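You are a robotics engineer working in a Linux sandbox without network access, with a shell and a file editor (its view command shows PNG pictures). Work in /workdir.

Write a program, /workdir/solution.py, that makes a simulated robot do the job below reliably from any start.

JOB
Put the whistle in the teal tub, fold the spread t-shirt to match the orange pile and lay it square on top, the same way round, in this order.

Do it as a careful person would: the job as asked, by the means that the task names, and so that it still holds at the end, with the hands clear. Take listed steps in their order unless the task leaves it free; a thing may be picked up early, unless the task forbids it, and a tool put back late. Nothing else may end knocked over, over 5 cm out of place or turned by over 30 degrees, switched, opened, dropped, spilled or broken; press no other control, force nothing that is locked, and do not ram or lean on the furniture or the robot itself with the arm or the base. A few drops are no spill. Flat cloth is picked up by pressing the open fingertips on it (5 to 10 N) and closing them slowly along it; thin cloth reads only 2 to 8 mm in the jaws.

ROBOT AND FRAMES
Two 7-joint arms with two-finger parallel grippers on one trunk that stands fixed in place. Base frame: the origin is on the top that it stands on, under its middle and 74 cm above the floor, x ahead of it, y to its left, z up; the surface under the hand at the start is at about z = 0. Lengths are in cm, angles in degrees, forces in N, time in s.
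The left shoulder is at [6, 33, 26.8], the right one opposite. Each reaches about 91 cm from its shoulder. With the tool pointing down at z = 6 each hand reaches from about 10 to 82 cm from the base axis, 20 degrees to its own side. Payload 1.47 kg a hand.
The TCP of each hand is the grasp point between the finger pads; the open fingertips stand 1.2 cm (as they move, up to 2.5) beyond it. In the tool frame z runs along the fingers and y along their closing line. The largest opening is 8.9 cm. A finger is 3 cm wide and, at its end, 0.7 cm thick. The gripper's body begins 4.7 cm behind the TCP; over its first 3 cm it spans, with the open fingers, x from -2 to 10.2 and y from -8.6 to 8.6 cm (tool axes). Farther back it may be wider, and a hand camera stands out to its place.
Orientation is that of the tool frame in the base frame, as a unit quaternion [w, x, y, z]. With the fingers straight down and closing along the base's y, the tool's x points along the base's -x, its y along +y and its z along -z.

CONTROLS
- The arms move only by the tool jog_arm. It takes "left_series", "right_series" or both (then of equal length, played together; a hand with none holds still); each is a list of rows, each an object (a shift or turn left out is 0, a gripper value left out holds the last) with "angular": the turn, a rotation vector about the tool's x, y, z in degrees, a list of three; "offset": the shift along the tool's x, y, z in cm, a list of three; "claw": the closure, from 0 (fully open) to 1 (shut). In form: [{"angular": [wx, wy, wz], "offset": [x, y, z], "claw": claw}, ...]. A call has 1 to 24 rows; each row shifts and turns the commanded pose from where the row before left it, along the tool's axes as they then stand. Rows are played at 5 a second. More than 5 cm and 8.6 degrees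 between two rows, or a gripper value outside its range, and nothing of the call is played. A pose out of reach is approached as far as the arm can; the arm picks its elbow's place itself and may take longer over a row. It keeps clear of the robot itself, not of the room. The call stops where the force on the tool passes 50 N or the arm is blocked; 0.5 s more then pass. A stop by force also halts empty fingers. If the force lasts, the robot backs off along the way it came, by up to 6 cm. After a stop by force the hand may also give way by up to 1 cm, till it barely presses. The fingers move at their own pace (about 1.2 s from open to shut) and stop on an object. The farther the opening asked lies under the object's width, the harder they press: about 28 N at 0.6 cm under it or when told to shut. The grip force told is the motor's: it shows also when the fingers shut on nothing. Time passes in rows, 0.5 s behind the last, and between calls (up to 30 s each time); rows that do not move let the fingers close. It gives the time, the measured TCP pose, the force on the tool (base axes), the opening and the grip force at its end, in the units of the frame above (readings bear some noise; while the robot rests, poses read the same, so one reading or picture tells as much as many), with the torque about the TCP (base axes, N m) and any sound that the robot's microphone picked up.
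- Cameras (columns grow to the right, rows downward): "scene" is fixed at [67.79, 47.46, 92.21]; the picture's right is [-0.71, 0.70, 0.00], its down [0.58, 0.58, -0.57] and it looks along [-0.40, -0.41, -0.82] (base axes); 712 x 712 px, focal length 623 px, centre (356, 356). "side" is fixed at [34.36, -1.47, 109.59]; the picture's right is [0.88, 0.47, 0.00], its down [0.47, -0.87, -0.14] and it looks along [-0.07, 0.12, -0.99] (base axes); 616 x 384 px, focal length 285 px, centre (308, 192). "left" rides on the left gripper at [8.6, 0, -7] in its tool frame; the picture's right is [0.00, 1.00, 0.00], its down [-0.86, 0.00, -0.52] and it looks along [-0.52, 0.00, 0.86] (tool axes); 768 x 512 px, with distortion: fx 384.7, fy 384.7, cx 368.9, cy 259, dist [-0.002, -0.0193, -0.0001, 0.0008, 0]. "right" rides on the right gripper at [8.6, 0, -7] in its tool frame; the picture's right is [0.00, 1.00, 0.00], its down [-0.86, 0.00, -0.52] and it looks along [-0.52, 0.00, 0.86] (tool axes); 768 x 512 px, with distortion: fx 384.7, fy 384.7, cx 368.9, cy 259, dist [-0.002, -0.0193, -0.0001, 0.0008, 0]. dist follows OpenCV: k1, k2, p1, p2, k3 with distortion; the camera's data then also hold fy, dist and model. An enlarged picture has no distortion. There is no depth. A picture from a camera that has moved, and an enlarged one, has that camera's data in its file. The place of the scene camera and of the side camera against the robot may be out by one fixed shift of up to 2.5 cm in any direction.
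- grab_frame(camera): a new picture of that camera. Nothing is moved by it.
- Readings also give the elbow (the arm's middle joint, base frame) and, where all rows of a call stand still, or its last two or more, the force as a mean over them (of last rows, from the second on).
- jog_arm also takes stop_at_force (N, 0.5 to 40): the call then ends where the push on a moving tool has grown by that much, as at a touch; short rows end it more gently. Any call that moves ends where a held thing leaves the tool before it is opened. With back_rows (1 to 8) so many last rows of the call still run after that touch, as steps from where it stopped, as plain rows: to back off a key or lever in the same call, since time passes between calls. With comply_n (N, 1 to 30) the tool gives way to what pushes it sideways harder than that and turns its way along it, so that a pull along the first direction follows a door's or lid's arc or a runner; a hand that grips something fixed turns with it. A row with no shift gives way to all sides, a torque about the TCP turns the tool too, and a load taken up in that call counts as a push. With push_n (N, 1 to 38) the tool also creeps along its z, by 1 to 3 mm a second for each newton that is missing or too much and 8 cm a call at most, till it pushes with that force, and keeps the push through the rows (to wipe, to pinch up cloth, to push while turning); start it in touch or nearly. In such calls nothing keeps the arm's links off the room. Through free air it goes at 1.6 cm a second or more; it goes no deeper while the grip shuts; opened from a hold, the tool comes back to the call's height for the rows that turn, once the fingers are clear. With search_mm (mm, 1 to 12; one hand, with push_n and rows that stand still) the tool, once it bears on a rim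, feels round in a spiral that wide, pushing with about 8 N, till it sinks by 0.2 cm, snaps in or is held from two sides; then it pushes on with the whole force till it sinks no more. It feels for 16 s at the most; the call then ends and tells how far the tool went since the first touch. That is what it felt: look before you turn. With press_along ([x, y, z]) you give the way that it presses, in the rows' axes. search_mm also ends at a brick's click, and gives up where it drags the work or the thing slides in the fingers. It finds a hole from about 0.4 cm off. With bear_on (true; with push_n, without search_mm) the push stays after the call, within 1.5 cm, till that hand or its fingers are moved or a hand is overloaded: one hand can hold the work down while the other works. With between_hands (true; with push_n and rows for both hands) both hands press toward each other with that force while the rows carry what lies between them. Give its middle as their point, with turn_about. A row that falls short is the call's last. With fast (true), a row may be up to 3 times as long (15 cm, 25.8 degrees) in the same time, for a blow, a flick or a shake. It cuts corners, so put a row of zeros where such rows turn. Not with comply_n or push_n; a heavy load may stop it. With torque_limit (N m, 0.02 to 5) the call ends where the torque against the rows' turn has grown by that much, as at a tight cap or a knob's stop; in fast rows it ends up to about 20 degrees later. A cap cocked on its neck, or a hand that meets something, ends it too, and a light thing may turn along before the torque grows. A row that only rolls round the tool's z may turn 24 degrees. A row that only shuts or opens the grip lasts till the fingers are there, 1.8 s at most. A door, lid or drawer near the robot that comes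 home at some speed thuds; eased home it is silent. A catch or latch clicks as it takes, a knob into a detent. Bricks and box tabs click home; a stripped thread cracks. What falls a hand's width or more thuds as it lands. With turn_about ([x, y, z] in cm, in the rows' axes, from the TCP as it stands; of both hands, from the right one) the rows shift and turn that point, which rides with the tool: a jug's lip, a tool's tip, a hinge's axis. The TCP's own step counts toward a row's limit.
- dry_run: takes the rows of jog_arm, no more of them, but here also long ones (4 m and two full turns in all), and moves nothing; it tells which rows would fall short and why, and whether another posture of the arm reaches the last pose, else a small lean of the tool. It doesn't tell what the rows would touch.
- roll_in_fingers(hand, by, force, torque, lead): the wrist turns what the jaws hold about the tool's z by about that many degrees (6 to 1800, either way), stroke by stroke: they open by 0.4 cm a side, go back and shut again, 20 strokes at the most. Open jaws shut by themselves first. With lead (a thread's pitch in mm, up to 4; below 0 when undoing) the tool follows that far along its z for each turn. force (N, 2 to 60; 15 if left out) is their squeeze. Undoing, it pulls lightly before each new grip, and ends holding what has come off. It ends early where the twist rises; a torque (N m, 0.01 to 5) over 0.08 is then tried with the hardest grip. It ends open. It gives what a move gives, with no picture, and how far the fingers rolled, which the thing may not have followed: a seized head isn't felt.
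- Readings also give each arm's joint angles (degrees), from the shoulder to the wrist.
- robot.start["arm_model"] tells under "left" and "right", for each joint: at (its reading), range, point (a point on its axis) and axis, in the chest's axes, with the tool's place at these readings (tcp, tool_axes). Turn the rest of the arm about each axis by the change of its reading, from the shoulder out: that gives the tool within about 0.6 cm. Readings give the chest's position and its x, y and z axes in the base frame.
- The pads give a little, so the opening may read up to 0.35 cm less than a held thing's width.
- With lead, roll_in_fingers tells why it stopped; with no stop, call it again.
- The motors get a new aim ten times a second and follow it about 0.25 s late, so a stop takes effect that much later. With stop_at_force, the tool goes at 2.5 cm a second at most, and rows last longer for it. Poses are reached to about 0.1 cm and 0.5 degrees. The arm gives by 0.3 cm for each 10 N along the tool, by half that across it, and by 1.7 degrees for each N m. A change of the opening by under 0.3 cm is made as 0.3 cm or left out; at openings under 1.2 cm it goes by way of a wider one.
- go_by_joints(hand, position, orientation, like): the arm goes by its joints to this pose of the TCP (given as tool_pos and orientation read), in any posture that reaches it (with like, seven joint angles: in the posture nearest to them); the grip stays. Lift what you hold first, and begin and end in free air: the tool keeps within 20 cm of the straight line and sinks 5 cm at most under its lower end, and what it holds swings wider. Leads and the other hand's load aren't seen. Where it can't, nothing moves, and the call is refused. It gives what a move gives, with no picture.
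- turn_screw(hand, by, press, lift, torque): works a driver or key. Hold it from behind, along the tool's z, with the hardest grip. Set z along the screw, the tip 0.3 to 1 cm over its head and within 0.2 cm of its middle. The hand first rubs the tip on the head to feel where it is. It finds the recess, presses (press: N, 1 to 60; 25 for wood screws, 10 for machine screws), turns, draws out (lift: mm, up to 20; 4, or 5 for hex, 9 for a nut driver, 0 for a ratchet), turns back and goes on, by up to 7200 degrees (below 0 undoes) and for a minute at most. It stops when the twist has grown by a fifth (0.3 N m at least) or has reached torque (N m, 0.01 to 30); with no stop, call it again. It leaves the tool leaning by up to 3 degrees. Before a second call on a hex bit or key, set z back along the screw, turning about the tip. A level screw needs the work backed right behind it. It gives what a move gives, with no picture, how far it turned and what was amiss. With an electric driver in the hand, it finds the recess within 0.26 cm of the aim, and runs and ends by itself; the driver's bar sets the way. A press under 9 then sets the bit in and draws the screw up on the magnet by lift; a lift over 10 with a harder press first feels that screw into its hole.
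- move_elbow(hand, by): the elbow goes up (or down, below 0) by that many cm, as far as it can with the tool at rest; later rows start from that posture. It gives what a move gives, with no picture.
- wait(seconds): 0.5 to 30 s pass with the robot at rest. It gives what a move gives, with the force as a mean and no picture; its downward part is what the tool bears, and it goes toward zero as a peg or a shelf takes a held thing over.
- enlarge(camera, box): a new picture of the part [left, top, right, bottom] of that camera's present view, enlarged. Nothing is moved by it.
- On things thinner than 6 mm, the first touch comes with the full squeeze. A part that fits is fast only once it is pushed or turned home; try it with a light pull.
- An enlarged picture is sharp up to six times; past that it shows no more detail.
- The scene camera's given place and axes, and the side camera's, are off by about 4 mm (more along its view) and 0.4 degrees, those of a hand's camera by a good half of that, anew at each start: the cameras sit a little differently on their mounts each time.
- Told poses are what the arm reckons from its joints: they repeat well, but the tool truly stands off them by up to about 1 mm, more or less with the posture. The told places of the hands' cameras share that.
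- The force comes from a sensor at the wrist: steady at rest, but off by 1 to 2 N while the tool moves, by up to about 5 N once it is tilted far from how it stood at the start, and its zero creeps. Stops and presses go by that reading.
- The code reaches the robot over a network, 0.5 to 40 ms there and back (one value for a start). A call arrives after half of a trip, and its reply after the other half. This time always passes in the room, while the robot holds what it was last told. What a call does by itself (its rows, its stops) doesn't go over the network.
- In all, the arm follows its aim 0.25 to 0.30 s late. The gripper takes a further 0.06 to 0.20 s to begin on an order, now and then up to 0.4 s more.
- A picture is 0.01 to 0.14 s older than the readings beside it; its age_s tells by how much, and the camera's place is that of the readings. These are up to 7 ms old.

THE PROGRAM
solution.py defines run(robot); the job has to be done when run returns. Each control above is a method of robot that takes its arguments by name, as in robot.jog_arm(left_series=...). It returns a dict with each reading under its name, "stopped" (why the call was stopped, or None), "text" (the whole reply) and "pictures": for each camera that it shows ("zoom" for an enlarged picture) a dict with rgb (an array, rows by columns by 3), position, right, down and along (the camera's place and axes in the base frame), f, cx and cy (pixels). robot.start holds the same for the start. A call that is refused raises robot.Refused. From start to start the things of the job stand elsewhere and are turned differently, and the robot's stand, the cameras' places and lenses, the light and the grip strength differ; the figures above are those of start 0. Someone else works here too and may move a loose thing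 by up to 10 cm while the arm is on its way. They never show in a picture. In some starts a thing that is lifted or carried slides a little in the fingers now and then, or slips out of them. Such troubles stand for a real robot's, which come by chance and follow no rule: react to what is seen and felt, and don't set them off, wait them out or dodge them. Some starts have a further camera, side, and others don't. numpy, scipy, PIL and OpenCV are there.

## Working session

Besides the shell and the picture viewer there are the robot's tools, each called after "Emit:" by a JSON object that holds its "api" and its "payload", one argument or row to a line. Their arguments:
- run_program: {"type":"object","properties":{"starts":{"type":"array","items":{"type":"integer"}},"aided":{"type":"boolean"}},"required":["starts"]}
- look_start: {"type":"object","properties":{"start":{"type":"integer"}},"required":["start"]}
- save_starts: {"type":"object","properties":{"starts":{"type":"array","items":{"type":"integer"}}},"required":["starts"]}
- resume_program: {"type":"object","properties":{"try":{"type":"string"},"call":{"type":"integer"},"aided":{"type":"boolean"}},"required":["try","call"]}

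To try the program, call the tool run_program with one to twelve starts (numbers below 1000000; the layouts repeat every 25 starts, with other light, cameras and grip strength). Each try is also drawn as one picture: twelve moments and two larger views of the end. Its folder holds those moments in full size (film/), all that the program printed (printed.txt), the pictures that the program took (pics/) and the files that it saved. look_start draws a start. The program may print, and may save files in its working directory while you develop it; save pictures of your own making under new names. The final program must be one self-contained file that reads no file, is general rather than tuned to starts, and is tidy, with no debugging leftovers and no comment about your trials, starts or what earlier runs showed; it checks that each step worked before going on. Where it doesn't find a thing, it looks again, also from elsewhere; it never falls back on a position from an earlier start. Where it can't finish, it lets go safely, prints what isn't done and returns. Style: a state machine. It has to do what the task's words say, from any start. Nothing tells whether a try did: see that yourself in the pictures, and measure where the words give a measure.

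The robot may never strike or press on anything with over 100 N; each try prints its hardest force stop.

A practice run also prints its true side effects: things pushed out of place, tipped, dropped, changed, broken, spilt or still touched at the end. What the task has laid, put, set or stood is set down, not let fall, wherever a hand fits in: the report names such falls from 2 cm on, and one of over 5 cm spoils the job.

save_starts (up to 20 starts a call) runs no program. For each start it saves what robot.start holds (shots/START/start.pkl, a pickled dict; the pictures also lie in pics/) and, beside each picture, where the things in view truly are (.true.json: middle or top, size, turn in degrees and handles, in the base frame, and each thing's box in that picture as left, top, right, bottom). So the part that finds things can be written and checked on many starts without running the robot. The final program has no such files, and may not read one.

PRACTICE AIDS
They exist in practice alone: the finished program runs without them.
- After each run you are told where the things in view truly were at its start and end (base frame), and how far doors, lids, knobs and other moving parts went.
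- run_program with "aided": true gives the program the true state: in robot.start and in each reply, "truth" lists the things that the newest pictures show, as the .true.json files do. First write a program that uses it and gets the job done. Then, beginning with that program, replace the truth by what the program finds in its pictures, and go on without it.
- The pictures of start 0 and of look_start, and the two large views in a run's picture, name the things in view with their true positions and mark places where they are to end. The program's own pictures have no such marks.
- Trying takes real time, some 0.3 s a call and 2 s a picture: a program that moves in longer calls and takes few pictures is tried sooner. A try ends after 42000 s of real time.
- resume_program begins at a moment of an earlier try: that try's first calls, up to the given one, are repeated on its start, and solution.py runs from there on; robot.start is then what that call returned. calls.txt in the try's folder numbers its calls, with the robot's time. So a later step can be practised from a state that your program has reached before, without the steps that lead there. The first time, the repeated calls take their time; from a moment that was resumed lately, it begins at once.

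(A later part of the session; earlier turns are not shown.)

```bash
cd /workdir && wc -l src/*.py solution.py
```

```text
   319 src/a_motion.py
   346 src/b_sight.py
   659 src/c_job.py
    65 src/z_dbg.py
  1284 solution.py
  2673 total
```

```bash
cd /workdir && python3 tools/judge.py 035 779 794 795 796 801 806 809 812 817 822 841; python3 -c "
from PIL import Image
im=Image.open('view/j.png'); print(im.size)"; cat runs/035_start802/calls.txt | tail -70; cat runs/035_start802/printed.txt
```

```text
(1584, 992)
1 4.1 s go_by_joints
2 8.1 s go_by_joints
3 10.0 s jog_arm
4 10.0 s grab_frame
5 10.1 s grab_frame
6 12.4 s go_by_joints
7 12.4 s grab_frame
8 13.4 s jog_arm
9 13.4 s grab_frame
10 15.7 s go_by_joints
11 15.7 s grab_frame
12 15.8 s grab_frame
13 18.9 s go_by_joints
14 20.8 s go_by_joints
15 20.8 s grab_frame
16 20.8 s grab_frame
17 23.4 s go_by_joints
18 27.0 s go_by_joints
19 27.0 s dry_run
20 28.3 s jog_arm
21 28.4 s grab_frame
22 29.6 s jog_arm
23 31.4 s jog_arm
24 32.7 s jog_arm
25 34.0 s jog_arm
26 35.2 s jog_arm
27 37.2 s go_by_joints
28 41.6 s go_by_joints
29 42.9 s jog_arm
30 42.9 s grab_frame
31 43.0 s grab_frame
32 46.0 s go_by_joints
33 47.7 s go_by_joints
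34 47.7 s grab_frame
35 47.7 s grab_frame
36 51.2 s go_by_joints
37 53.9 s go_by_joints
38 53.9 s grab_frame
39 54.0 s grab_frame
40 58.5 s go_by_joints
41 62.5 s go_by_joints
42 62.5 s dry_run
43 63.5 s go_by_joints
44 63.5 s dry_run
45 70.2 s go_by_joints
46 70.2 s dry_run
47 76.2 s go_by_joints
48 76.2 s dry_run
49 77.6 s jog_arm
50 77.6 s grab_frame
51 78.9 s jog_arm
52 80.6 s jog_arm
53 82.0 s jog_arm
54 83.5 s jog_arm
55 88.5 s jog_arm
56 89.6 s jog_arm
57 92.0 s jog_arm
Stopped in PASS_WHISTLE: the whistle cannot be passed on.
Not done: the whistle is not in the tub.
Not done: the t-shirt does not lie folded on the pile.
```

```bash
cd /workdir && cat src/c_job.py
```

```text
# ---------------------------------------------------------------- the job

Tilt = namedtuple("Tilt", "inner_lean inner_turn outer_lean")

SURVEY_SPOTS = ((38.0, 23.0), (40.0, 44.0), (46.0, 13.0))
MOST_VISITS = 10

WHISTLE_OPENING = 4.0
WHISTLE_OUTLINE = np.array([[-1.8, 0.0], [-0.8, 1.1], [-0.8, -1.1], [0.8, 1.1], [0.8, -1.1], [3.8, 0.7], [3.8, -0.7]])
FINGER_CORNERS = np.array([[x, side * y, z] for x in (-FINGER_HALF, FINGER_HALF) for side in (1, -1)
                           for y, z in [(1.85, TIP)] + [(2.3, z) for z in np.arange(0.25, -2.5, -0.5)]])
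MOST_TILT = 31.0            # of the whistle, as it is set down in the tub

TUB_GAP = 0.9               # cloth nearer to the tub than this may catch on it
TUB_DRAW = 2.6              # how far the tub is eased off a sleeve at a time
TUB_LEEWAY = 4.0            # and in all

NEAREST_PINCH = 10.0        # the least x at which a hand folds, clear of the robot's stand
SIDE_OPENING = 3.2
END_INSET = 2.4             # of a side's pinches, from the shoulder and the hem
FOLD_INSET = 0.85           # of the fold lines, inside the pile's width: folds open a little as the shirt hangs
FOLD_TAPER = 0.15           # they open more at the collar's end
FIRST_DRAW = (4.5, 10.0)    # the least and the most that the first fold draws the shirt toward the middle
SIDE_LIFT = (2.3, 1.2)      # over the side's own length, for the first and the second fold
SIDE_PULL = (0.7, 1.2)      # that lays the body out taut, likewise

STRIP_OPENING = 4.5
STRIP_INSET = 5.0           # of its pinches, from its edges; held at the very edges it would hang flared
PINCH_SLANT = 1.4           # of the line between them, since the lower half trails inward on the pile
PINCH_TILT = Tilt(45, 0, 8)
CARRY_TILTS = (Tilt(50, 0, 14),                         # the added lean keeps the hanging ends narrow
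               Tilt(53, 10, 14), Tilt(58, 20, 14),      # these reach farther
               Tilt(50, -15, 14), Tilt(50, -30, 14))    # these keep the wrist off the other arm's foot
LIFT_BACK = 10.0            # it is lifted toward its collar
NEAREST_LIFT = 26.0         # but to no smaller x than this
LIFT_SKEW = 10.0            # and, if it lies near, with its inner edge turned so far ahead
LANDING_LEAD = 2.0          # the hanging ends start down so far before their place
LANDING_ASIDE = 2.0         # and so far outward, as they trail inward in the last draw
LAST_DRAW = 6.0
GOAL_BEYOND = 0.8           # that draw ends so far past the pile's edge, as the doubled shirt is a little longer
GOAL_ASIDE = 0.5            # and so far outward
DRAW_BOW = 0.17             # a longer draw bows outward, which keeps the shirt from turning
SQUARE_WITHIN = 2.5


class State(Enum):
    SURVEY = auto()
    FIND_WHISTLE = auto()
    PICK_WHISTLE = auto()
    PASS_WHISTLE = auto()
    PUT_IN_TUB = auto()
    CHECK_TUB = auto()
    MEASURE_SHIRT = auto()
    FREE_TUB = auto()
    SLIDE_SHIRT = auto()
    FOLD_SIDE = auto()
    PINCH_STRIP = auto()
    LIFT_STRIP = auto()
    CARRY_STRIP = auto()
    LAY_ON_PILE = auto()
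    CHECK_STACK = auto()
    DONE = auto()


class Grip:
    """How the whistle sits in a hand."""

    def __init__(self, hand, pose, lean, whistle, floor):
        p, axes = pose
        outline = Frame(whistle.barrel, bearing(whistle.mouth))
        points = np.vstack([outline.point(*WHISTLE_OUTLINE.T, floor + z) for z in (0.0, WHISTLE_HEIGHT)])
        self.hand, self.lean = hand, lean
        self.points, self.up = (points - p) @ axes, UP @ axes
        self.failed_turns = []

    def tilt(self, axes):
        """How far from level the whistle is with the hand turned so."""
        return math.degrees(math.acos(min(1.0, axes[2] @ self.up)))


class Job:
    """One method for each state; each returns the state that follows."""

    def __init__(self, robot):
        self.arms = Arms(robot)
        self.released_in_tub = self.whistle_in_tub = self.shirt_on_pile = False
        self.outer = self.inner = None
        self.table = self.cloth = self.pile = self.tub = None
        self.whistle = self.grip = None
        self.ruled_out = []
        self.shirt = self.frame = self.strip_half = None
        self.tub_places = []
        self.folded = []
        self.laying = None

    def run(self):
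        state, visits = State.SURVEY, dict.fromkeys(State, 0)
        state = restore(self, state)  #dbg
        try:
            while state is not State.DONE:
                visits[state] += 1
                log(self.arms, state.name)  #dbg
                keep(self, state)  #dbg
                if state.name == STOP_AT: return  #dbg
                if visits[state] > MOST_VISITS:
                    raise Trouble(f"{state.name} does not succeed")
                state = getattr(self, state.name.lower())()
                if SKIP_WHISTLE and state is State.FIND_WHISTLE: state = State.MEASURE_SHIRT  #dbg
        except (Trouble, ValueError, self.arms.robot.Refused) as trouble:
            print(f"Stopped in {state.name}: {trouble}.")
            self.let_go()
        if not self.whistle_in_tub:
            print("Not done: the whistle is not in the tub.")
        if not self.shirt_on_pile:
            print("Not done: the t-shirt does not lie folded on the pile.")

    def let_go(self):
        """Sets down what the hands hold and draws them clear."""
        arms = self.arms
        holding = [h for h in HANDS if 0.12 < arms.opening(h) < 2.6 and arms.state[h + "_grip_force"] > 5]
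        if holding:
            sink = min(arms.pose(h)[0][2] for h in holding) - TIP - 1.0
            arms.move({h: [shifted(arms.pose(h), -max(sink, 0.1) * UP)] for h in holding}, stop_at_force=4)
            arms.jaws(holding, 3.2)
        arms.rise(HANDS, 22)

    # ---- looking

    def look_over_table(self, spot):
        axes = leaning(upright(vec(1, 0)), vec(1, 0), 22)
        self.arms.rise(HANDS, 12)
        if not self.arms.travel_all({h: (vec(spot[0], SIDE[h] * spot[1], 45), axes) for h in HANDS}):
            raise Trouble("the hands cannot get above the table")
        if max(self.arms.opening(h) for h in HANDS) > 0.5:
            self.arms.jaws(HANDS, 0)
        return [self.arms.look(h) for h in HANDS]

    def look_at_cloth(self, views):
        """Keeps the top view and the spread shirt's mask; returns the masks of other cloth."""
        self.table = Plan.of_table(views)
        blobs = self.table.blobs(self.table.cloth(), 200)
        if not blobs:
            raise NotSeen("no cloth is in sight")
        self.cloth = blobs[0]
        save_plan(self.table, f"plan_{self.arms.n:03d}.jpg", self.cloth)  #dbg
        return blobs[1:]

    def measure_pile(self, near, collar_to_hem):
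        outward = self.arms.outward(self.outer, near)
        axes = leaning(upright(outward), outward, 18)
        above = (near * LEVEL + 46 * UP - axes @ CAMERA, axes)
        if not self.arms.get_to(self.outer, shifted(above, -9 * SIDE[self.outer] * axes[:, 1])):
            raise Trouble("the hand cannot get above the pile")
        views = [self.arms.look(self.outer)]
        self.arms.move({self.outer: [above]})
        return Pile(views + [self.arms.look(self.outer)], near, collar_to_hem)

    def park(self, hand):
        return self.arms.get_to(hand, (vec(26, SIDE[hand] * 52, 45), upright(heading(SIDE[hand] * 45))))

    def from_each_spot(self, measure):
        """Measures in pictures from one spot after another, till they show what is needed."""
        for spot in SURVEY_SPOTS[:-1]:
            with suppress(NotSeen):
                return measure(self.look_over_table(spot))
        return measure(self.look_over_table(SURVEY_SPOTS[-1]))

    def survey(self):
        views = []

        def locate_things(new_views):
            views.extend(new_views)
            piles, self.tub = self.look_at_cloth(views), locate_tub(views)
            if not (piles and self.tub):
                raise NotSeen("the pile or the tub is not in sight")
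            near = self.table.middle(piles[0])
            self.outer, self.inner = HANDS if near[1] > 0 else HANDS[::-1]
            self.pile = self.measure_pile(near, Shirt(self.table, self.cloth).frame.u)
            return State.FIND_WHISTLE
        return self.from_each_spot(locate_things)

    # ---- the whistle

    def find_whistle(self):
        """Looks till two pictures from different places agree, as they do not for things off the table."""
        sightings = []

        def doubt(whistle):
            alone = sum(apart(other.box.middle, whistle.box.middle) < 2.5 for other in sightings) < 2
            failures = sum(apart(whistle.barrel, point) < 3 for point in self.ruled_out)
            return 2 * (alone or self.tub.holds(whistle.barrel)) + failures
        for spot in SURVEY_SPOTS:
            views = self.look_over_table(spot)
            self.tub = locate_tub(views) or self.tub
            sightings += [w for view in views for w in whistles_in(Plan.of_table([view], WHISTLE_HEIGHT / 2, 0.15))]
            note("sighted", [(w.barrel[:2].round(1).tolist(), round(bearing(w.mouth)), round(float(w.contrast), 2)) for w in sightings])  #dbg
            likely = [w for w in sightings if doubt(w) < 2 or (w.contrast > 0.3 and not self.released_in_tub)]
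            self.whistle = min(likely, key=lambda w: (doubt(w), w.box.width), default=None)
            if self.whistle and not doubt(self.whistle):
                return State.PICK_WHISTLE
        if self.whistle:
            return State.PICK_WHISTLE
        if not self.released_in_tub:
            raise Trouble("the whistle is not in sight")
        self.whistle_in_tub = True
        return State.MEASURE_SHIRT

    def whistle_below(self, hand, near):
        """The whistle that a hand's camera shows near a point, or None. The camera swings round out of a glare."""
        arms, above = self.arms, self.arms.pose(hand)
        height = self.pile.floor_at(near) + WHISTLE_HEIGHT / 2
        for swing in (0, 50, -50):
            if swing:
                arms.move({hand: [(above[0] + 3 * UP, turn(UP, swing) @ above[1])]})
            sightings = whistles_in(Plan.around([arms.look(hand)], near, 14, height, 0.1))
            if sightings:
                break
        if swing:
            arms.move({hand: [above]})
        return min(sightings, key=lambda whistle: apart(whistle.barrel, near), default=None)

    def grasp_pose(self, whistle, twist, lean):
        """The jaws close across the barrel; the hand leans about their closing line, so both tips stay level."""
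        camera_side = turn(UP, twist) @ whistle.mouth
        height = self.pile.floor_at(whistle.barrel) + (0.75 if whistle.by_cloth else 0.45)
        axes = leaning(upright(camera_side), camera_side, lean)
        return at_tips(whistle.barrel + 0.3 * whistle.mouth + height * UP, axes)

    def ways_to_grasp(self, hand):
        """Twists and leans with which a hand reaches the whistle, the plainest first."""
        ways = []
        for twist in (0, 20, -20, 180, 200, 160):
            for lean in (0, 15, -15, 30, 45)[:3 if hand == self.outer else 5]:
                pose = self.grasp_pose(self.whistle, twist, lean)
                if self.arms.in_reach(hand, pose) and self.arms.in_reach(hand, hovering(pose)):
                    cost = abs(lean) + 0.6 * abs(wrap(2 * twist)) / 2 + 0.1 * self.arms.wrist_roll(hand, pose)
                    ways.append((cost, twist, lean))
        return [way[1:] for way in sorted(ways)]

    def hover_over_whistle(self):
        """Brings a hand over the whistle, the tub's own if it can; returns it with its twist and lean."""
        by_other_arm = apart(self.whistle.barrel, self.arms.shoulder[self.inner]) < 20
        for hand in [self.inner] if by_other_arm else [self.outer, self.inner]:
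            ways = self.ways_to_grasp(hand)[:6]
            if ways and self.park(OTHER[hand]):
                for way in ways:
                    pose = self.grasp_pose(self.whistle, *way)
                    if self.arms.travel(hand, hovering(pose)) and self.arms.could_move(hand, pose):
                        return hand, way
        return None, None

    def pick_whistle(self):
        arms, expected = self.arms, self.whistle
        hand, way = self.hover_over_whistle()
        if hand:
            arms.jaws([hand], WHISTLE_OPENING)
        self.whistle = whistle = self.whistle_below(hand, expected.barrel) if hand else None
        if not whistle:
            self.ruled_out.append(expected.barrel)
            return State.FIND_WHISTLE
        note("close", hand, way, whistle.barrel, bearing(whistle.mouth), whistle.by_cloth)  #dbg
        pose = self.grasp_pose(whistle, *way)
        if apart(whistle.barrel, expected.barrel) > 3 or whistle.mouth @ expected.mouth < 0.9:
            return State.PICK_WHISTLE
        if arms.move({hand: [backed(pose, 3.0)]}) and arms.move({hand: [pose]}, step=0.6, stop_at_force=6):
            arms.jaws([hand], 0)
        log(arms, "grasp", [hand])  #dbg
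        if not 1.3 < arms.opening(hand) < 3.2:
            arms.jaws([hand], WHISTLE_OPENING)
            arms.move({hand: [hovering(pose)]})
            return State.FIND_WHISTLE
        self.grip = Grip(hand, arms.pose(hand), way[1], whistle, self.pile.floor_at(whistle.barrel))
        arms.move({hand: [hovering(pose)]})
        if not self.holds_whistle(hand):
            return State.FIND_WHISTLE
        return State.PUT_IN_TUB if hand == self.outer and self.poses_in_tub() else State.PASS_WHISTLE

    def holds_whistle(self, hand):
        return self.arms.opening(hand) > 0.4

    def set_whistle_down(self, hand, pose):
        """Lowers the whistle till it touches and lets go; tells whether it has come down to the pose."""
        arms, above = self.arms, shifted(pose, 5.5 * UP)
        arms.move({hand: [above]})
        for _ in range(3):
            arms.move({hand: [shifted(pose, -0.8 * UP)]}, step=0.5, stop_at_force=4)
            log(arms, "down", [hand]); note("  aimed", pose[0])  #dbg
            gap = arms.pose(hand)[0][2] - pose[0][2]
            if gap < 0.6:
                break
        arrived = gap < 1.5
        if arrived:
            arms.jaws([hand], max(arms.opening(hand), 2.2) + 0.9)
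        arms.move({hand: [above, hovering(pose)]})
        return arrived

    def pass_whistle(self):
        """Lays the whistle on bare table where the tub's hand can take it upright."""
        arms, table, hand = self.arms, self.table, self.grip.hand
        bare = table.seen & (ndimage.distance_transform_edt(~table.cloth()) * table.cell > 6)
        spans = np.array([apart(table.points, arms.shoulder[h]) for h in HANDS])
        x = table.points[..., 0]
        free = bare & ~self.tub.holds(table.points, 10) & (spans.min(0) > 27) & (20 < x) & (x < 55)
        if not free.any():
            raise Trouble("there is no room to pass the whistle on")
        spot = table.points[free][np.argmin(spans.max(0)[free])] * LEVEL
        along = arms.outward(self.outer, spot)
        for camera_side in (along, -along, np.cross(UP, along)):
< truncated lines 311-394 >
... turned too far from the pile")
        if len(self.tub_places) < 2 and self.cloth_at_tub() is not None:
            return State.FREE_TUB
        too_near = self.frame.point(self.fold_ends()[0], 0)[0] < NEAREST_PINCH
        return State.SLIDE_SHIRT if too_near else State.FOLD_SIDE

    def measure_folds(self, views):
        """Finds the shirt's middle line again and checks that the folded edges lie where they should."""
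        self.look_at_cloth(views)
        points, frame = self.table.points[self.cloth], self.frame
        for _ in range(2):
            outline = Outline(points, frame)
            hem = outline.bottom()
            top = hem - self.shirt.length
            if len(self.folded) == 1:
                side = self.folded[0]
                line = line_fit(*outline.side(-side, hem - 25, hem - 2)) + [side * self.shirt.half_body, 0]
            else:
                line = outline.middle_line(top + 6, hem - 2)
            frame = frame.along(top, *line)
        outline = Outline(points, frame)
        edges = [outline.half_width(side, 6, self.shirt.length - 2) for side in self.folded]
        note("folded", frame.origin, frame.degrees, "top", outline.top(), [outline.side(s, 4, self.shirt.length - 1)[1][::12].round(1).tolist() for s in self.folded])  #dbg
        if max(abs(edge - self.fold_line()) for edge in edges) > 3:
            raise NotSeen("a side of the t-shirt has not folded under")
        self.frame, self.strip_half = frame, np.mean(edges)
        return State.FOLD_SIDE if len(self.folded) == 1 else State.PINCH_STRIP

    def lies_as_seen(self, hand):
        """Whether the cloth below a hand still lies where it was measured."""
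        colours, seen = self.arms.look(hand).sample(self.table.points)
        below = seen & (apart(self.table.points, self.arms.pose(hand)[0]) < 14)
        bare = below & ~ndimage.binary_dilation(self.cloth, iterations=6) & (orangeness(colours) > 0.15)
        bare &= ~self.pile.covers(self.table.points, 5.0)
        rim = below & ndimage.binary_erosion(self.cloth, iterations=6)
        rim &= ~ndimage.binary_erosion(self.cloth, iterations=14)
        wrong = self.table.area(bare) + self.table.area(rim & (orangeness(colours) < 0.08))
        note("  lies as seen", hand, self.table.area(below), self.table.area(bare), wrong)  #dbg
        return wrong < 25

    def cloth_at_tub(self):
        """Where the spread shirt touches the tub, if it does."""
        points = self.table.points[self.cloth]
        touching = points[self.tub.holds(points, TUB_GAP)]
        return touching.mean(0) * LEVEL if len(touching) else None

    def free_tub(self):
        """Holds the sleeve and eases the tub off it, so that the cloth cannot drag the tub along."""
        arms, table, tub, contact = self.arms, self.table, self.tub, self.cloth_at_tub()
        away = max((tub.frame.u, tub.frame.v, -tub.frame.u, -tub.frame.v), key=lambda d: d @ (tub.middle - contact))
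        firm = table.points[ndimage.distance_transform_edt(self.cloth) * table.cell > 2.0]
        spot = firm[np.argmin(apart(firm, contact - 3.5 * away))] * LEVEL
        outward = arms.outward(self.inner, spot)
        hold = at_tips(spot + 0.2 * UP, leaning(upright(outward), outward, 25))
        poses = self.poses_in_tub()
        if not poses:
            raise Trouble("the hand cannot get into the tub")
        axes = poses[0][1]
        to_wall = (tub.length if abs(away @ tub.frame.u) > 0.5 else tub.width) / 2 - TUB_WALL
        to_wall -= FINGER_HALF * abs(axes[:, 0] @ away) + 0.7 * abs(axes[:, 1] @ away)
        hook = at_tips(tub.middle + (to_wall - 1.0) * away + (TUB_HEIGHT - 1.3) * UP, axes)
        note("free", contact, away, spot, to_wall)  #dbg
        if not arms.travel_all({self.outer: hovering(hook), self.inner: hovering(hold)}):
            raise Trouble("the hands cannot get to the sleeve that touches the tub")
        held = arms.pinch({self.inner: hold}, SIDE_OPENING)
        rest = shifted(arms.pose(self.inner), 0.5 * UP)
        if held and arms.move({self.inner: [rest]}) and arms.move({self.outer: [hook]}, step=1.5, stop_at_force=5):
            self.tub_places.append(tub.middle)
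            slack = arms.force(self.inner)
            draw = np.clip(TUB_LEEWAY - apart(tub.middle, self.tub_places[0]), 0.0, TUB_DRAW)
            arms.move({self.outer: [shifted(hook, (1.0 + draw) * away)]}, step=0.4, stop_at_force=15)
            for tug in np.arange(0.7, 5.0, 0.7):
                log(arms, "drawn")  #dbg
                if not 2.0 < (arms.force(self.inner) - slack) @ away < 20.0:
                    break
                arms.move({self.inner: [shifted(rest, -tug * away)]})
            arms.move({self.outer: [shifted(arms.pose(self.outer), -away)], self.inner: [rest]}, step=1.0)
        arms.jaws([self.inner], SIDE_OPENING)
        arms.move({self.outer: [hovering(arms.pose(self.outer))], self.inner: [hovering(hold)]})
        return State.CHECK_TUB

    def slide_shirt(self):
        """Presses on the far end and draws the shirt away from the robot's stand."""
        arms = self.arms
        ahead = self.frame.u * math.copysign(1, self.frame.u[0])
        far_end = self.frame.point(self.fold_ends()[1], 0, 0.2) - 2 * ahead
        poses = {h: at_tips(far_end + 10 * SIDE[h] * np.cross(UP, ahead), upright(ahead)) for h in HANDS}
        shift = vec(NEAREST_PINCH + 3 - self.frame.point(self.fold_ends()[0], 0)[0], 0)
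        arms.move({h: [shifted(poses[h], 12 * UP), shifted(poses[h], 3 * UP)] for h in HANDS}, opening=1.5)
        if arms.press(poses, 1.5, 5.0):
            arms.move({h: [shifted(arms.pose(h), shift)] for h in HANDS}, step=1.5)
        arms.rise(HANDS, 16)
        return State.MEASURE_SHIRT

    def fold_stations(self, side, far, target, lean):
        """Where the hands go for a side fold: down to the pinch, through the swing, and away."""
        ahead = math.copysign(1, self.frame.u[0])

        def station(place, v, z, stretch=0.0):
            poses = {}
            for h in HANDS:
                to_hem = ahead if h == far else -ahead
                tips = place.point(self.fold_ends()[h == far] + to_hem * stretch, side * (v + to_hem * FOLD_TAPER), z)
                poses[h] = at_tips(tips, leaning(upright(ahead * place.u), ahead * place.u, lean * (h == far)))
            return poses
        bite = self.fold_line() - SIDE_OPENING / 2
        lift = self.shirt.half_span - bite - SIDE_OPENING + SIDE_LIFT[len(self.folded)]
        end = bite + SIDE_PULL[len(self.folded)]
        approach = [station(self.frame, self.fold_line(), z) for z in (14, 3, 0.2)]
        swing = [station(self.frame, bite - 1.5, 3, 0.2), station(target, end - lift + 1, lift, 0.2),
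                 station(target, end - 1, 1.8, 0.2), station(target, end, 1.3, 0.2)]
        return approach, swing, [station(target, end + 0.7, z) for z in (4, 14)]

    def fold_side(self):
        """Lifts one fold line till the side hangs free, then lays the body out again over it."""
        arms, frame = self.arms, self.frame
        off_centre = frame.point(self.shirt.length / 2, 0)[1]
        side = -self.folded[0] if self.folded else -math.copysign(1, off_centre * frame.v[1])
        draw = 0.0 if self.folded else np.clip(abs(off_centre), *FIRST_DRAW)
        target = Frame(frame.point(0, side * draw), frame.degrees)
        far = "left" if side * frame.v[1] > 0 else "right"
        for lean in (0, 8, 16, 24, 32):
            approach, swing, away = self.fold_stations(side, far, target, lean)
            if all(arms.in_reach(far, station[far]) for station in approach + swing):
                break
        else:
            raise Trouble("the t-shirt is out of reach")
        note("fold lean", lean)  #dbg
        if not arms.move_together(approach[:1], opening=SIDE_OPENING) or not self.lies_as_seen(far):
            return State.MEASURE_SHIRT
        arms.move_together(approach[1:2])
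        if not arms.pinch(approach[2], SIDE_OPENING, -side * frame.v * (SIDE_OPENING / 2 - 0.2)):
            arms.jaws(HANDS, SIDE_OPENING)
            return State.MEASURE_SHIRT
        log(arms, "side pinch")  #dbg
        if not arms.move_together(swing, step=3.0):
            arms.move_together(swing[2:], step=3.0)
        log(arms, "side laid")  #dbg
        arms.jaws(HANDS, 2.0)
        arms.move_together(away)
        self.frame = target
        self.folded.append(side)
        return State.MEASURE_SHIRT

    def across(self, frame):
        """The way across a garment from the inner hand to the outer one."""
        return frame.v * math.copysign(1, SIDE[self.outer] * frame.v[1])

    def strip_station(self, frame, u, z, tilt=PINCH_TILT, stretch=0.3):
        """Both hands across a garment, their fingers toward each other; the inner one leans most, to reach far."""
        across = self.across(frame)
        middle, half = frame.point(u, 0, z), (self.strip_half - STRIP_INSET + stretch / 2) * across
        inner = turn(UP, -SIDE[self.outer] * tilt.inner_turn) @ leaning(upright(across), across, tilt.inner_lean)
        outer = leaning(upright(across), -across, tilt.outer_lean)
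        return {self.outer: at_tips(middle + half, outer), self.inner: at_tips(middle - half, inner)}

    def doubled_length(self):
        """The upper half is a little the longer, to cover the hem."""
        return self.shirt.length / 2 + 0.5

    def pinch_strip(self):
        arms, frame = self.arms, self.frame
        line = Frame(frame.point(self.doubled_length(), 0), frame.degrees - PINCH_SLANT * self.across(frame) @ frame.v)
        above, near, down = (self.strip_station(line, 0, z, stretch=0) for z in (14, 4, 0.4))
        if not arms.travel_all(above):
            raise Trouble("the hands cannot get above the t-shirt")
        arms.jaws(HANDS, STRIP_OPENING)
        if not self.lies_as_seen(self.outer):
            return State.MEASURE_SHIRT
        arms.move_together([near])
        if not arms.pinch(down, STRIP_OPENING):
            arms.jaws(HANDS, STRIP_OPENING)
            return State.MEASURE_SHIRT
        log(arms, "strip pinch")  #dbg
        return State.LIFT_STRIP

    def check_hold(self):
        if not self.arms.hold_cloth(HANDS):
            raise Trouble("the t-shirt has slipped from the fingers")

    def lift_strip(self):
        """Lifts toward the collar, keeping the inner wrist away from its shoulder, where the arm would lock."""
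        side, u = SIDE[self.outer], self.doubled_length()
        hang = u - STRIP_OPENING / 2
        x, y, _ = self.frame.point(u - LIFT_BACK, 0)
        skew = side * bearing(self.across(self.frame)) - 90
        least_skew = min(LIFT_SKEW, LIFT_SKEW + 1.5 * (NEAREST_LIFT - 3 - x))
        aloft = Frame((max(x, NEAREST_LIFT), y), self.frame.degrees + side * max(0.0, least_skew - skew))
        way_up = [self.strip_station(aloft, 0, z, CARRY_TILTS[0]) for z in (hang + 2, self.pile.top + hang + 4)]
        self.arms.move_together([self.strip_station(self.frame, u - 1, 3)] + way_up, step=3.0)
        self.check_hold()
        return State.CARRY_STRIP

    def laying_path(self, place, tilts):
        """The doubled shirt hangs before the pile, sinks till its ends land and is laid out toward the far edge."""
        top, hang = self.pile.top, self.doubled_length() - STRIP_OPENING / 2
        end = self.pile.length - STRIP_OPENING / 2 + GOAL_BEYOND
        landing = Frame(place.point(0, 0.25 * self.folded[0]) + LANDING_ASIDE * self.across(place), place.degrees)
        return [self.strip_station(landing, end - hang - LANDING_LEAD, top + hang + 4, tilts[0]),
                self.strip_station(landing, end - 11.5, top + 13, Tilt(*np.mean(tilts, axis=0))),
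                self.strip_station(place, end - 1, top + 2.2, tilts[1]),
                self.strip_station(place, end, top + 1.8, tilts[1])]

    def plan_laying(self):
        """A path that both hands reach, ending short; the outer hand draws the rest, which smooths the cloth."""
        arms, pile = self.arms, self.pile
        across = self.across(pile.frame)
        origin = pile.frame.origin + GOAL_ASIDE * across
        goal = self.laying_path(Frame(origin, pile.frame.degrees), CARRY_TILTS[:2])[-1][self.outer]
        draw = unit((goal[0] - GOAL_ASIDE * across - pile.middle) * LEVEL)
        for short in np.arange(LAST_DRAW, 30, 0.25):
            for tilts in product(CARRY_TILTS, repeat=2):
                path = self.laying_path(Frame(origin - short * draw, pile.frame.degrees), tilts)
                poses = [station[self.inner] for station in path]
                if all(arms.in_reach(self.inner, pose) and arms.passes_other_arm(self.inner, pose) for pose in poses):
                    note("laying", short, tilts, draw)  #dbg
                    return path, [shifted(goal, DRAW_BOW * (short - LAST_DRAW) * across - 0.5 * short * draw), goal]
        raise Trouble("the pile is out of reach")

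    def carry_strip(self):
        arms = self.arms
        self.laying = self.plan_laying()
        if not arms.move_together(self.laying[0][:1], step=3.5, within=3.0):
            raise Trouble("the hands cannot carry the t-shirt to the pile")
        shots(arms, "over")  #dbg
        self.check_hold()
        return State.CARRY_STRIP if self.pile.follow(arms.look(self.outer)) else State.LAY_ON_PILE

    def lay_on_pile(self):
        arms = self.arms
        path, draw = self.laying
        arms.move_together(path[1:], step=2.5)
        log(arms, "laid"); shots(arms, "laid")  #dbg
        self.leave_cloth(self.inner)
        arms.move({self.outer: draw}, step=1.2)
        self.leave_cloth(self.outer)
        return State.CHECK_STACK

    def leave_cloth(self, hand):
        """Opens the jaws and draws the hand off, away from the other arm where that one bars the straight way."""
        arms = self.arms
        arms.jaws([hand], 2.2)
        pose = arms.pose(hand)
        away = arms.outward(OTHER[hand], pose[0])
        for aside in (0, 1, 2.5, 4):
            path = [shifted(backed(pose, 3), UP + aside * away), shifted(backed(pose, 10), 5 * UP + 3 * aside * away)]
            if arms.could_move(hand, *path):
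                break
        arms.move({hand: path})

    def check_stack(self):
        self.park(self.inner)
        stack = self.measure_pile(self.pile.middle, self.pile.frame.u)
        final_shots(self, stack)  #dbg
        u, v = self.pile.frame.local(stack.outline)
        overhang = max(-u.min(), u.max() - self.pile.length, np.abs(v).max() - self.pile.width / 2)
        note("stack", stack.height - self.pile.height, -u.min(), u.max() - self.pile.length, v.min() + self.pile.width / 2, v.max() - self.pile.width / 2)  #dbg
        if stack.height < self.pile.height + 0.3 or overhang > SQUARE_WITHIN:
            raise Trouble("the t-shirt has not come to lie square")
        self.shirt_on_pile = True
        return State.DONE


def run(robot):
    setup(robot)  #dbg
    Job(robot).run()
```

```bash
cd /workdir && cat src/a_motion.py
```

```text
"""Puts the whistle in the teal tub, then folds the spread t-shirt and lays it on the pile.

Everything is found with the hands' cameras. Both hands pinch a long fold line and lift it, so that the
side and its sleeve swing under the body. With both sides under, they pinch the strip across its middle;
it hangs doubled, is laid on the pile and is drawn square by the outer hand, the one on the pile's side.
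Lengths are in cm, angles in degrees, forces in N.
"""
import math
import pickle, time  #dbg
from collections import namedtuple
from contextlib import suppress
from enum import Enum, auto
from itertools import product

import cv2
import numpy as np
from scipy import ndimage
from scipy.spatial.transform import Rotation

HANDS = ("left", "right")
OTHER = {"left": "right", "right": "left"}
SIDE = {"left": 1.0, "right": -1.0}
UP = np.array([0.0, 0.0, 1.0])
LEVEL = np.array([1.0, 1.0, 0.0])

FULL_OPENING = 8.88
TIP = 2.5
FINGER_HALF = 1.5
WRIST_BACK, WRIST_ASIDE = 24.7, 7.6
ARM_FOLDED, ARM_STRETCHED = 16.5, 63.9
CAMERA = np.array([8.6, 0.0, -7.0])
HAND_CORNERS = np.array([[11.2, 2.2, -5.0], [11.2, -2.2, -5.0], [-6.5, 2.5, -7.7], [-6.5, -2.5, -7.7],
                         [0.0, 5.5, -4.7], [0.0, -5.5, -4.7]])


class Trouble(Exception):
    """A step cannot be finished."""


class NotSeen(Trouble):
    """A picture does not show what it should; another one may."""


# ---------------------------------------------------------------- geometry

def vec(x, y, z=0.0):
    return np.array([x, y, z], float)


def unit(v):
    return np.asarray(v, float) / np.linalg.norm(v)


def apart(a, b):
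    """The level distance between points."""
    return np.linalg.norm((np.asarray(a) - b) * LEVEL, axis=-1)


def heading(degrees):
    return vec(math.cos(math.radians(degrees)), math.sin(math.radians(degrees)))


def bearing(v):
    return math.degrees(math.atan2(v[1], v[0]))


def wrap(degrees):
    return (degrees + 180.0) % 360.0 - 180.0


def turn(axis, degrees):
    return Rotation.from_rotvec(unit(axis) * math.radians(degrees)).as_matrix()


def upright(camera_side):
    """Fingers straight down, the hand camera on the given side, the jaws closing across it."""
    x = unit(camera_side)
    return np.column_stack([x, np.cross(-UP, x), -UP])


def leaning(axes, toward, degrees):
    """The same hand with its fingers swung by some degrees toward a level direction."""
    return turn(np.cross(toward, UP), degrees) @ axes


def alike(axes, other):
    """Whether two hands are turned within about 22 degrees of each other."""
    return np.trace(axes.T @ other) > 2.85


def at_tips(point, axes):
    """The tool pose that has the lowest part of the fingertips at a point."""
    sine = -axes[2, 0]
    aside = FINGER_HALF * float(np.clip(sine * math.sqrt(2), -1, 1))
    lift = (FINGER_HALF - abs(aside)) * abs(sine)
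    return point + lift * UP - TIP * axes[:, 2] - aside * axes[:, 0], axes


def shifted(pose, by):
    return pose[0] + by, pose[1]


def backed(pose, distance):
    return shifted(pose, -distance * pose[1][:, 2])


def hovering(pose, height=11.0):
    """The pose drawn back along its fingers till it is so much higher."""
    return backed(pose, height / -pose[1][2, 2])


def reach_of_tips(opening):
    """How far the fingertips stand beyond the TCP; they swing on an arc."""
    return math.sqrt(5.5 ** 2 - (opening / 2 - 0.85) ** 2) - 2.95


def claw_for(opening):
    return float(np.clip(1.0 - opening / FULL_OPENING, 0.0, 1.0))


class Frame:
    """A level frame; on a garment u runs from the collar to the hem and v across."""

    def __init__(self, origin, degrees):
        self.origin = vec(origin[0], origin[1])
        self.degrees = degrees
        self.u, self.v = heading(degrees), heading(degrees + 90)

    def point(self, u, v, z=0.0):
        return self.origin + np.multiply.outer(u, self.u) + np.multiply.outer(v, self.v) + z * UP

    def local(self, points):
        d = np.asarray(points, float) - self.origin
        return d @ self.u, d @ self.v

    def along(self, u, offset, slope):
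        """The frame on the line v = offset + slope * u, with its origin at u."""
        return Frame(self.point(u, offset + slope * u), self.degrees + math.degrees(math.atan(slope)))


WORLD = Frame((0, 0), 0)


# ---------------------------------------------------------------- motion

class Arms:
    def __init__(self, robot):
        self.robot = robot
        self.state = robot.start
        height = robot.start["chest position"][2]
        self.shoulder = {h: vec(*robot.start["arm_model"][h]["point"][0][:2], height) for h in HANDS}
        self.n = 0; self.t0 = time.time()  #dbg

    def call(self, name, **arguments):
        self.n += 1  #dbg
        reply = getattr(self.robot, name)(**arguments)
        if "left_tool_pos" in reply:
            self.state = reply
        return reply

    def pose(self, hand):
        w, x, y, z = self.state[hand + "_orientation"]
        return np.array(self.state[hand + "_tool_pos"], float), Rotation.from_quat([x, y, z, w]).as_matrix()

    def opening(self, hand):
        return self.state[hand + "_gripper_width"]

    def force(self, hand):
        return np.array(self.state.get(hand + "_mean force", self.state[hand + "_force"]), float)

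    def outward(self, hand, point):
        return unit((point - self.shoulder[hand]) * LEVEL)

    def in_reach(self, hand, pose):
        """Whether the arm spans the way to a pose, neither stretched nor folded to its end."""
        p, axes = pose
        to_wrist = p - WRIST_BACK * axes[:, 2] - self.shoulder[hand]
        along = to_wrist @ axes[:, 2]
        span = math.hypot(along, np.linalg.norm(to_wrist - along * axes[:, 2]) - WRIST_ASIDE)
        return ARM_FOLDED <= span <= ARM_STRETCHED

    def wrist_roll(self, hand, pose):
        """How far the wrist has to roll from its middle position, where the camera points outward."""
        return abs(wrap(bearing(np.cross(pose[1][:, 1] * LEVEL, -UP)) - bearing(self.outward(hand, pose[0]))))

    def passes_other_arm(self, hand, pose):
        """Whether the arm, stretched out to a pose, stays clear of the other arm's foot."""
        wrist = backed(pose, WRIST_BACK)[0]
        links = np.vstack([np.linspace(self.shoulder[hand], wrist, 40), np.linspace(wrist, pose[0], 20)])
        return apart(links, self.shoulder[OTHER[hand]]).min() > 13.0

    def rows(self, paths, step, claw=None):
        """Rows that lead each hand through its poses, all hands in step."""
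        now = {h: self.pose(h) for h in paths}
        series = {h: [] for h in paths}
        for goals in zip(*paths.values()):
            legs = {h: (p - now[h][0], Rotation.from_matrix(now[h][1].T @ axes).as_rotvec())
                    for h, (p, axes) in zip(paths, goals)}
            count = max(math.ceil(max(np.linalg.norm(shift) / step, math.degrees(np.linalg.norm(spin)) / 8.0, 1))
                        for shift, spin in legs.values())
            for h, (shift, spin) in legs.items():
                p, axes = now[h]
                for _ in range(count):
                    row = {"offset": (axes.T @ shift / count).tolist(), "angular": np.degrees(spin / count).tolist()}
                    if claw is not None:
                        row["claw"] = claw
                    series[h].append(row)
                    axes = axes @ Rotation.from_rotvec(spin / count).as_matrix()
                now[h] = (p + shift, axes)
        return series

    def play(self, series, **options):
        for first in range(0, len(next(iter(series.values()))), 24):
            part = {h + "_series": rows[first:first + 24] for h, rows in series.items()}
            reply = self.call("jog_arm", **part, **options)
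            if reply["stopped"] or "out of reach" in reply["text"]:
                note("!!", reply["stopped"], [l for l in reply["text"].split("\n") if "out of reach" in l])  #dbg
                return

    def move(self, paths, step=4.8, opening=None, within=0.7, **options):
        """Follows the paths; tells whether every hand has arrived."""
        self.play(self.rows(paths, step, None if opening is None else claw_for(opening)), **options)
        miss = max(np.linalg.norm(self.pose(h)[0] - path[-1][0]) for h, path in paths.items())
        if miss > 0.7: note("!! miss", miss)  #dbg
        return miss < within

    def move_together(self, stations, **options):
        return self.move({h: [station[h] for station in stations] for h in stations[0]}, **options)

    def could_move(self, hand, *path):
        reply = self.call("dry_run", **{hand + "_series": self.rows({hand: path}, 50.0)[hand][:24]})
        if "every row is in reach" not in reply["text"]: note("!! dry", reply["text"])  #dbg
        return "every row is in reach" in reply["text"]

    def jaws(self, hands, opening):
        self.play({h: [{"claw": claw_for(opening)}] for h in hands})

    def posture(self, hand, pose):
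        """Joint angles near the arm's plain, elbow-up posture for a pose."""
        p, axes = pose
        azimuth = -SIDE[hand] * bearing(p - 20 * axes[:, 2] - self.shoulder[hand])
        camera = -SIDE[hand] * bearing(np.cross(axes[:, 1] * LEVEL, -UP))
        return [azimuth, 0.0, 0.0, 110.0, 0.0, 70.0, float(np.clip(wrap(azimuth - camera), -170, 170))]

    def travel(self, hand, pose):
        """Goes through free air to a pose; tells whether the hand has arrived."""
        p, axes = pose
        now = self.pose(hand)
        if np.linalg.norm(now[0] - p) < 0.3 and np.trace(now[1].T @ axes) > 2.999:
            return True
        x, y, z, w = Rotation.from_matrix(axes).as_quat()
        try:
            self.call("go_by_joints", hand=hand, position=p.tolist(), orientation=[w, x, y, z],
                      like=self.posture(hand, pose))
        except self.robot.Refused:
            note("!! why", str(__import__("sys").exc_info()[1])[:400])  #dbg
            note("!! refused", hand, p.round(1), axes[:, 0].round(2), axes[:, 2].round(2))  #dbg
            return False
        if self.state["stopped"]: note("!! travel", self.state["stopped"])  #dbg
        return np.linalg.norm(self.pose(hand)[0] - p) < 1.0

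    def get_to(self, hand, pose):
        """Travels to a pose; if the joints find no way there, by a stop high in front of the robot."""
        if self.travel(hand, pose):
            return True
        self.move({hand: [(vec(45, SIDE[hand] * 12, 35), self.pose(hand)[1])]})
        return self.travel(hand, pose)

    def travel_all(self, poses):
        """Brings each hand to its pose; one that is barred tries again after the other."""
        waiting = [h for h in poses if not self.travel(h, poses[h])]
        return all([self.get_to(h, poses[h]) for h in waiting])

    def rise(self, hands, height):
        """Draws low hands back along their fingers and up to a height."""
        paths = {}
        for h in hands:
            if self.pose(h)[0][2] < height - 1:
                p, axes = backed(self.pose(h), 2.5)
                paths[h] = [(p + UP, axes), (vec(p[0], p[1], max(height, p[2] + 1)) - 4 * axes[:, 2] * LEVEL, axes)]
        if paths:
            self.move(paths)

    def press(self, poses, opening, force):
        """Sets the open fingertips down and lowers them till each hand bears on what lies below."""
        if not self.move({h: [shifted(pose, 1.5 * UP)] for h, pose in poses.items()}, opening=opening):
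            return False
        free = {h: self.force(h)[2] for h in poses}
        self.move({h: [pose] for h, pose in poses.items()})
        for _ in range(10):
            felt = {h: self.force(h)[2] - free[h] for h in poses}
            note("     press", {h: (round(felt[h], 1), round(float(self.pose(h)[0][2]), 2)) for h in poses})  #dbg
            if all(abs(f - force) < 1.5 for f in felt.values()):
                return True
            sink = {h: 0.3 if f < 1.5 else float(np.clip((force - f) * 0.045, -0.4, 0.25)) for h, f in felt.items()}
            self.play({h: [{"offset": (self.pose(h)[1].T @ (-sink[h] * UP)).tolist()}] for h in poses})
        return all(2.0 < f < 14.0 for f in felt.values())

    def pinch(self, poses, opening, drift=np.zeros(3), count=4):
        """Presses the fingertips on the cloth and shuts them along it; tells whether each hand holds cloth."""
        if not self.press(poses, opening, 7.5):
            return False
        widths = np.linspace(opening, 0.0, count + 1)
        series = {}
        for h in poses:
            axes = self.pose(h)[1]
            series[h] = []
            for before, after in zip(widths, widths[1:]):
                shift = drift / count + (reach_of_tips(before) - reach_of_tips(after)) * axes[:, 2]
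                series[h].append({"offset": (axes.T @ shift + 0.001).tolist(), "claw": claw_for(after)})
            series[h].append({"offset": [0.0, 0.0, 0.0]})
        self.play(series)
        return self.hold_cloth(poses)

    def hold_cloth(self, hands):
        return all(self.opening(h) > 0.12 for h in hands)

    def look(self, hand):
        return View(self.call("grab_frame", camera=hand)["pictures"][hand], self.opening(hand))
```

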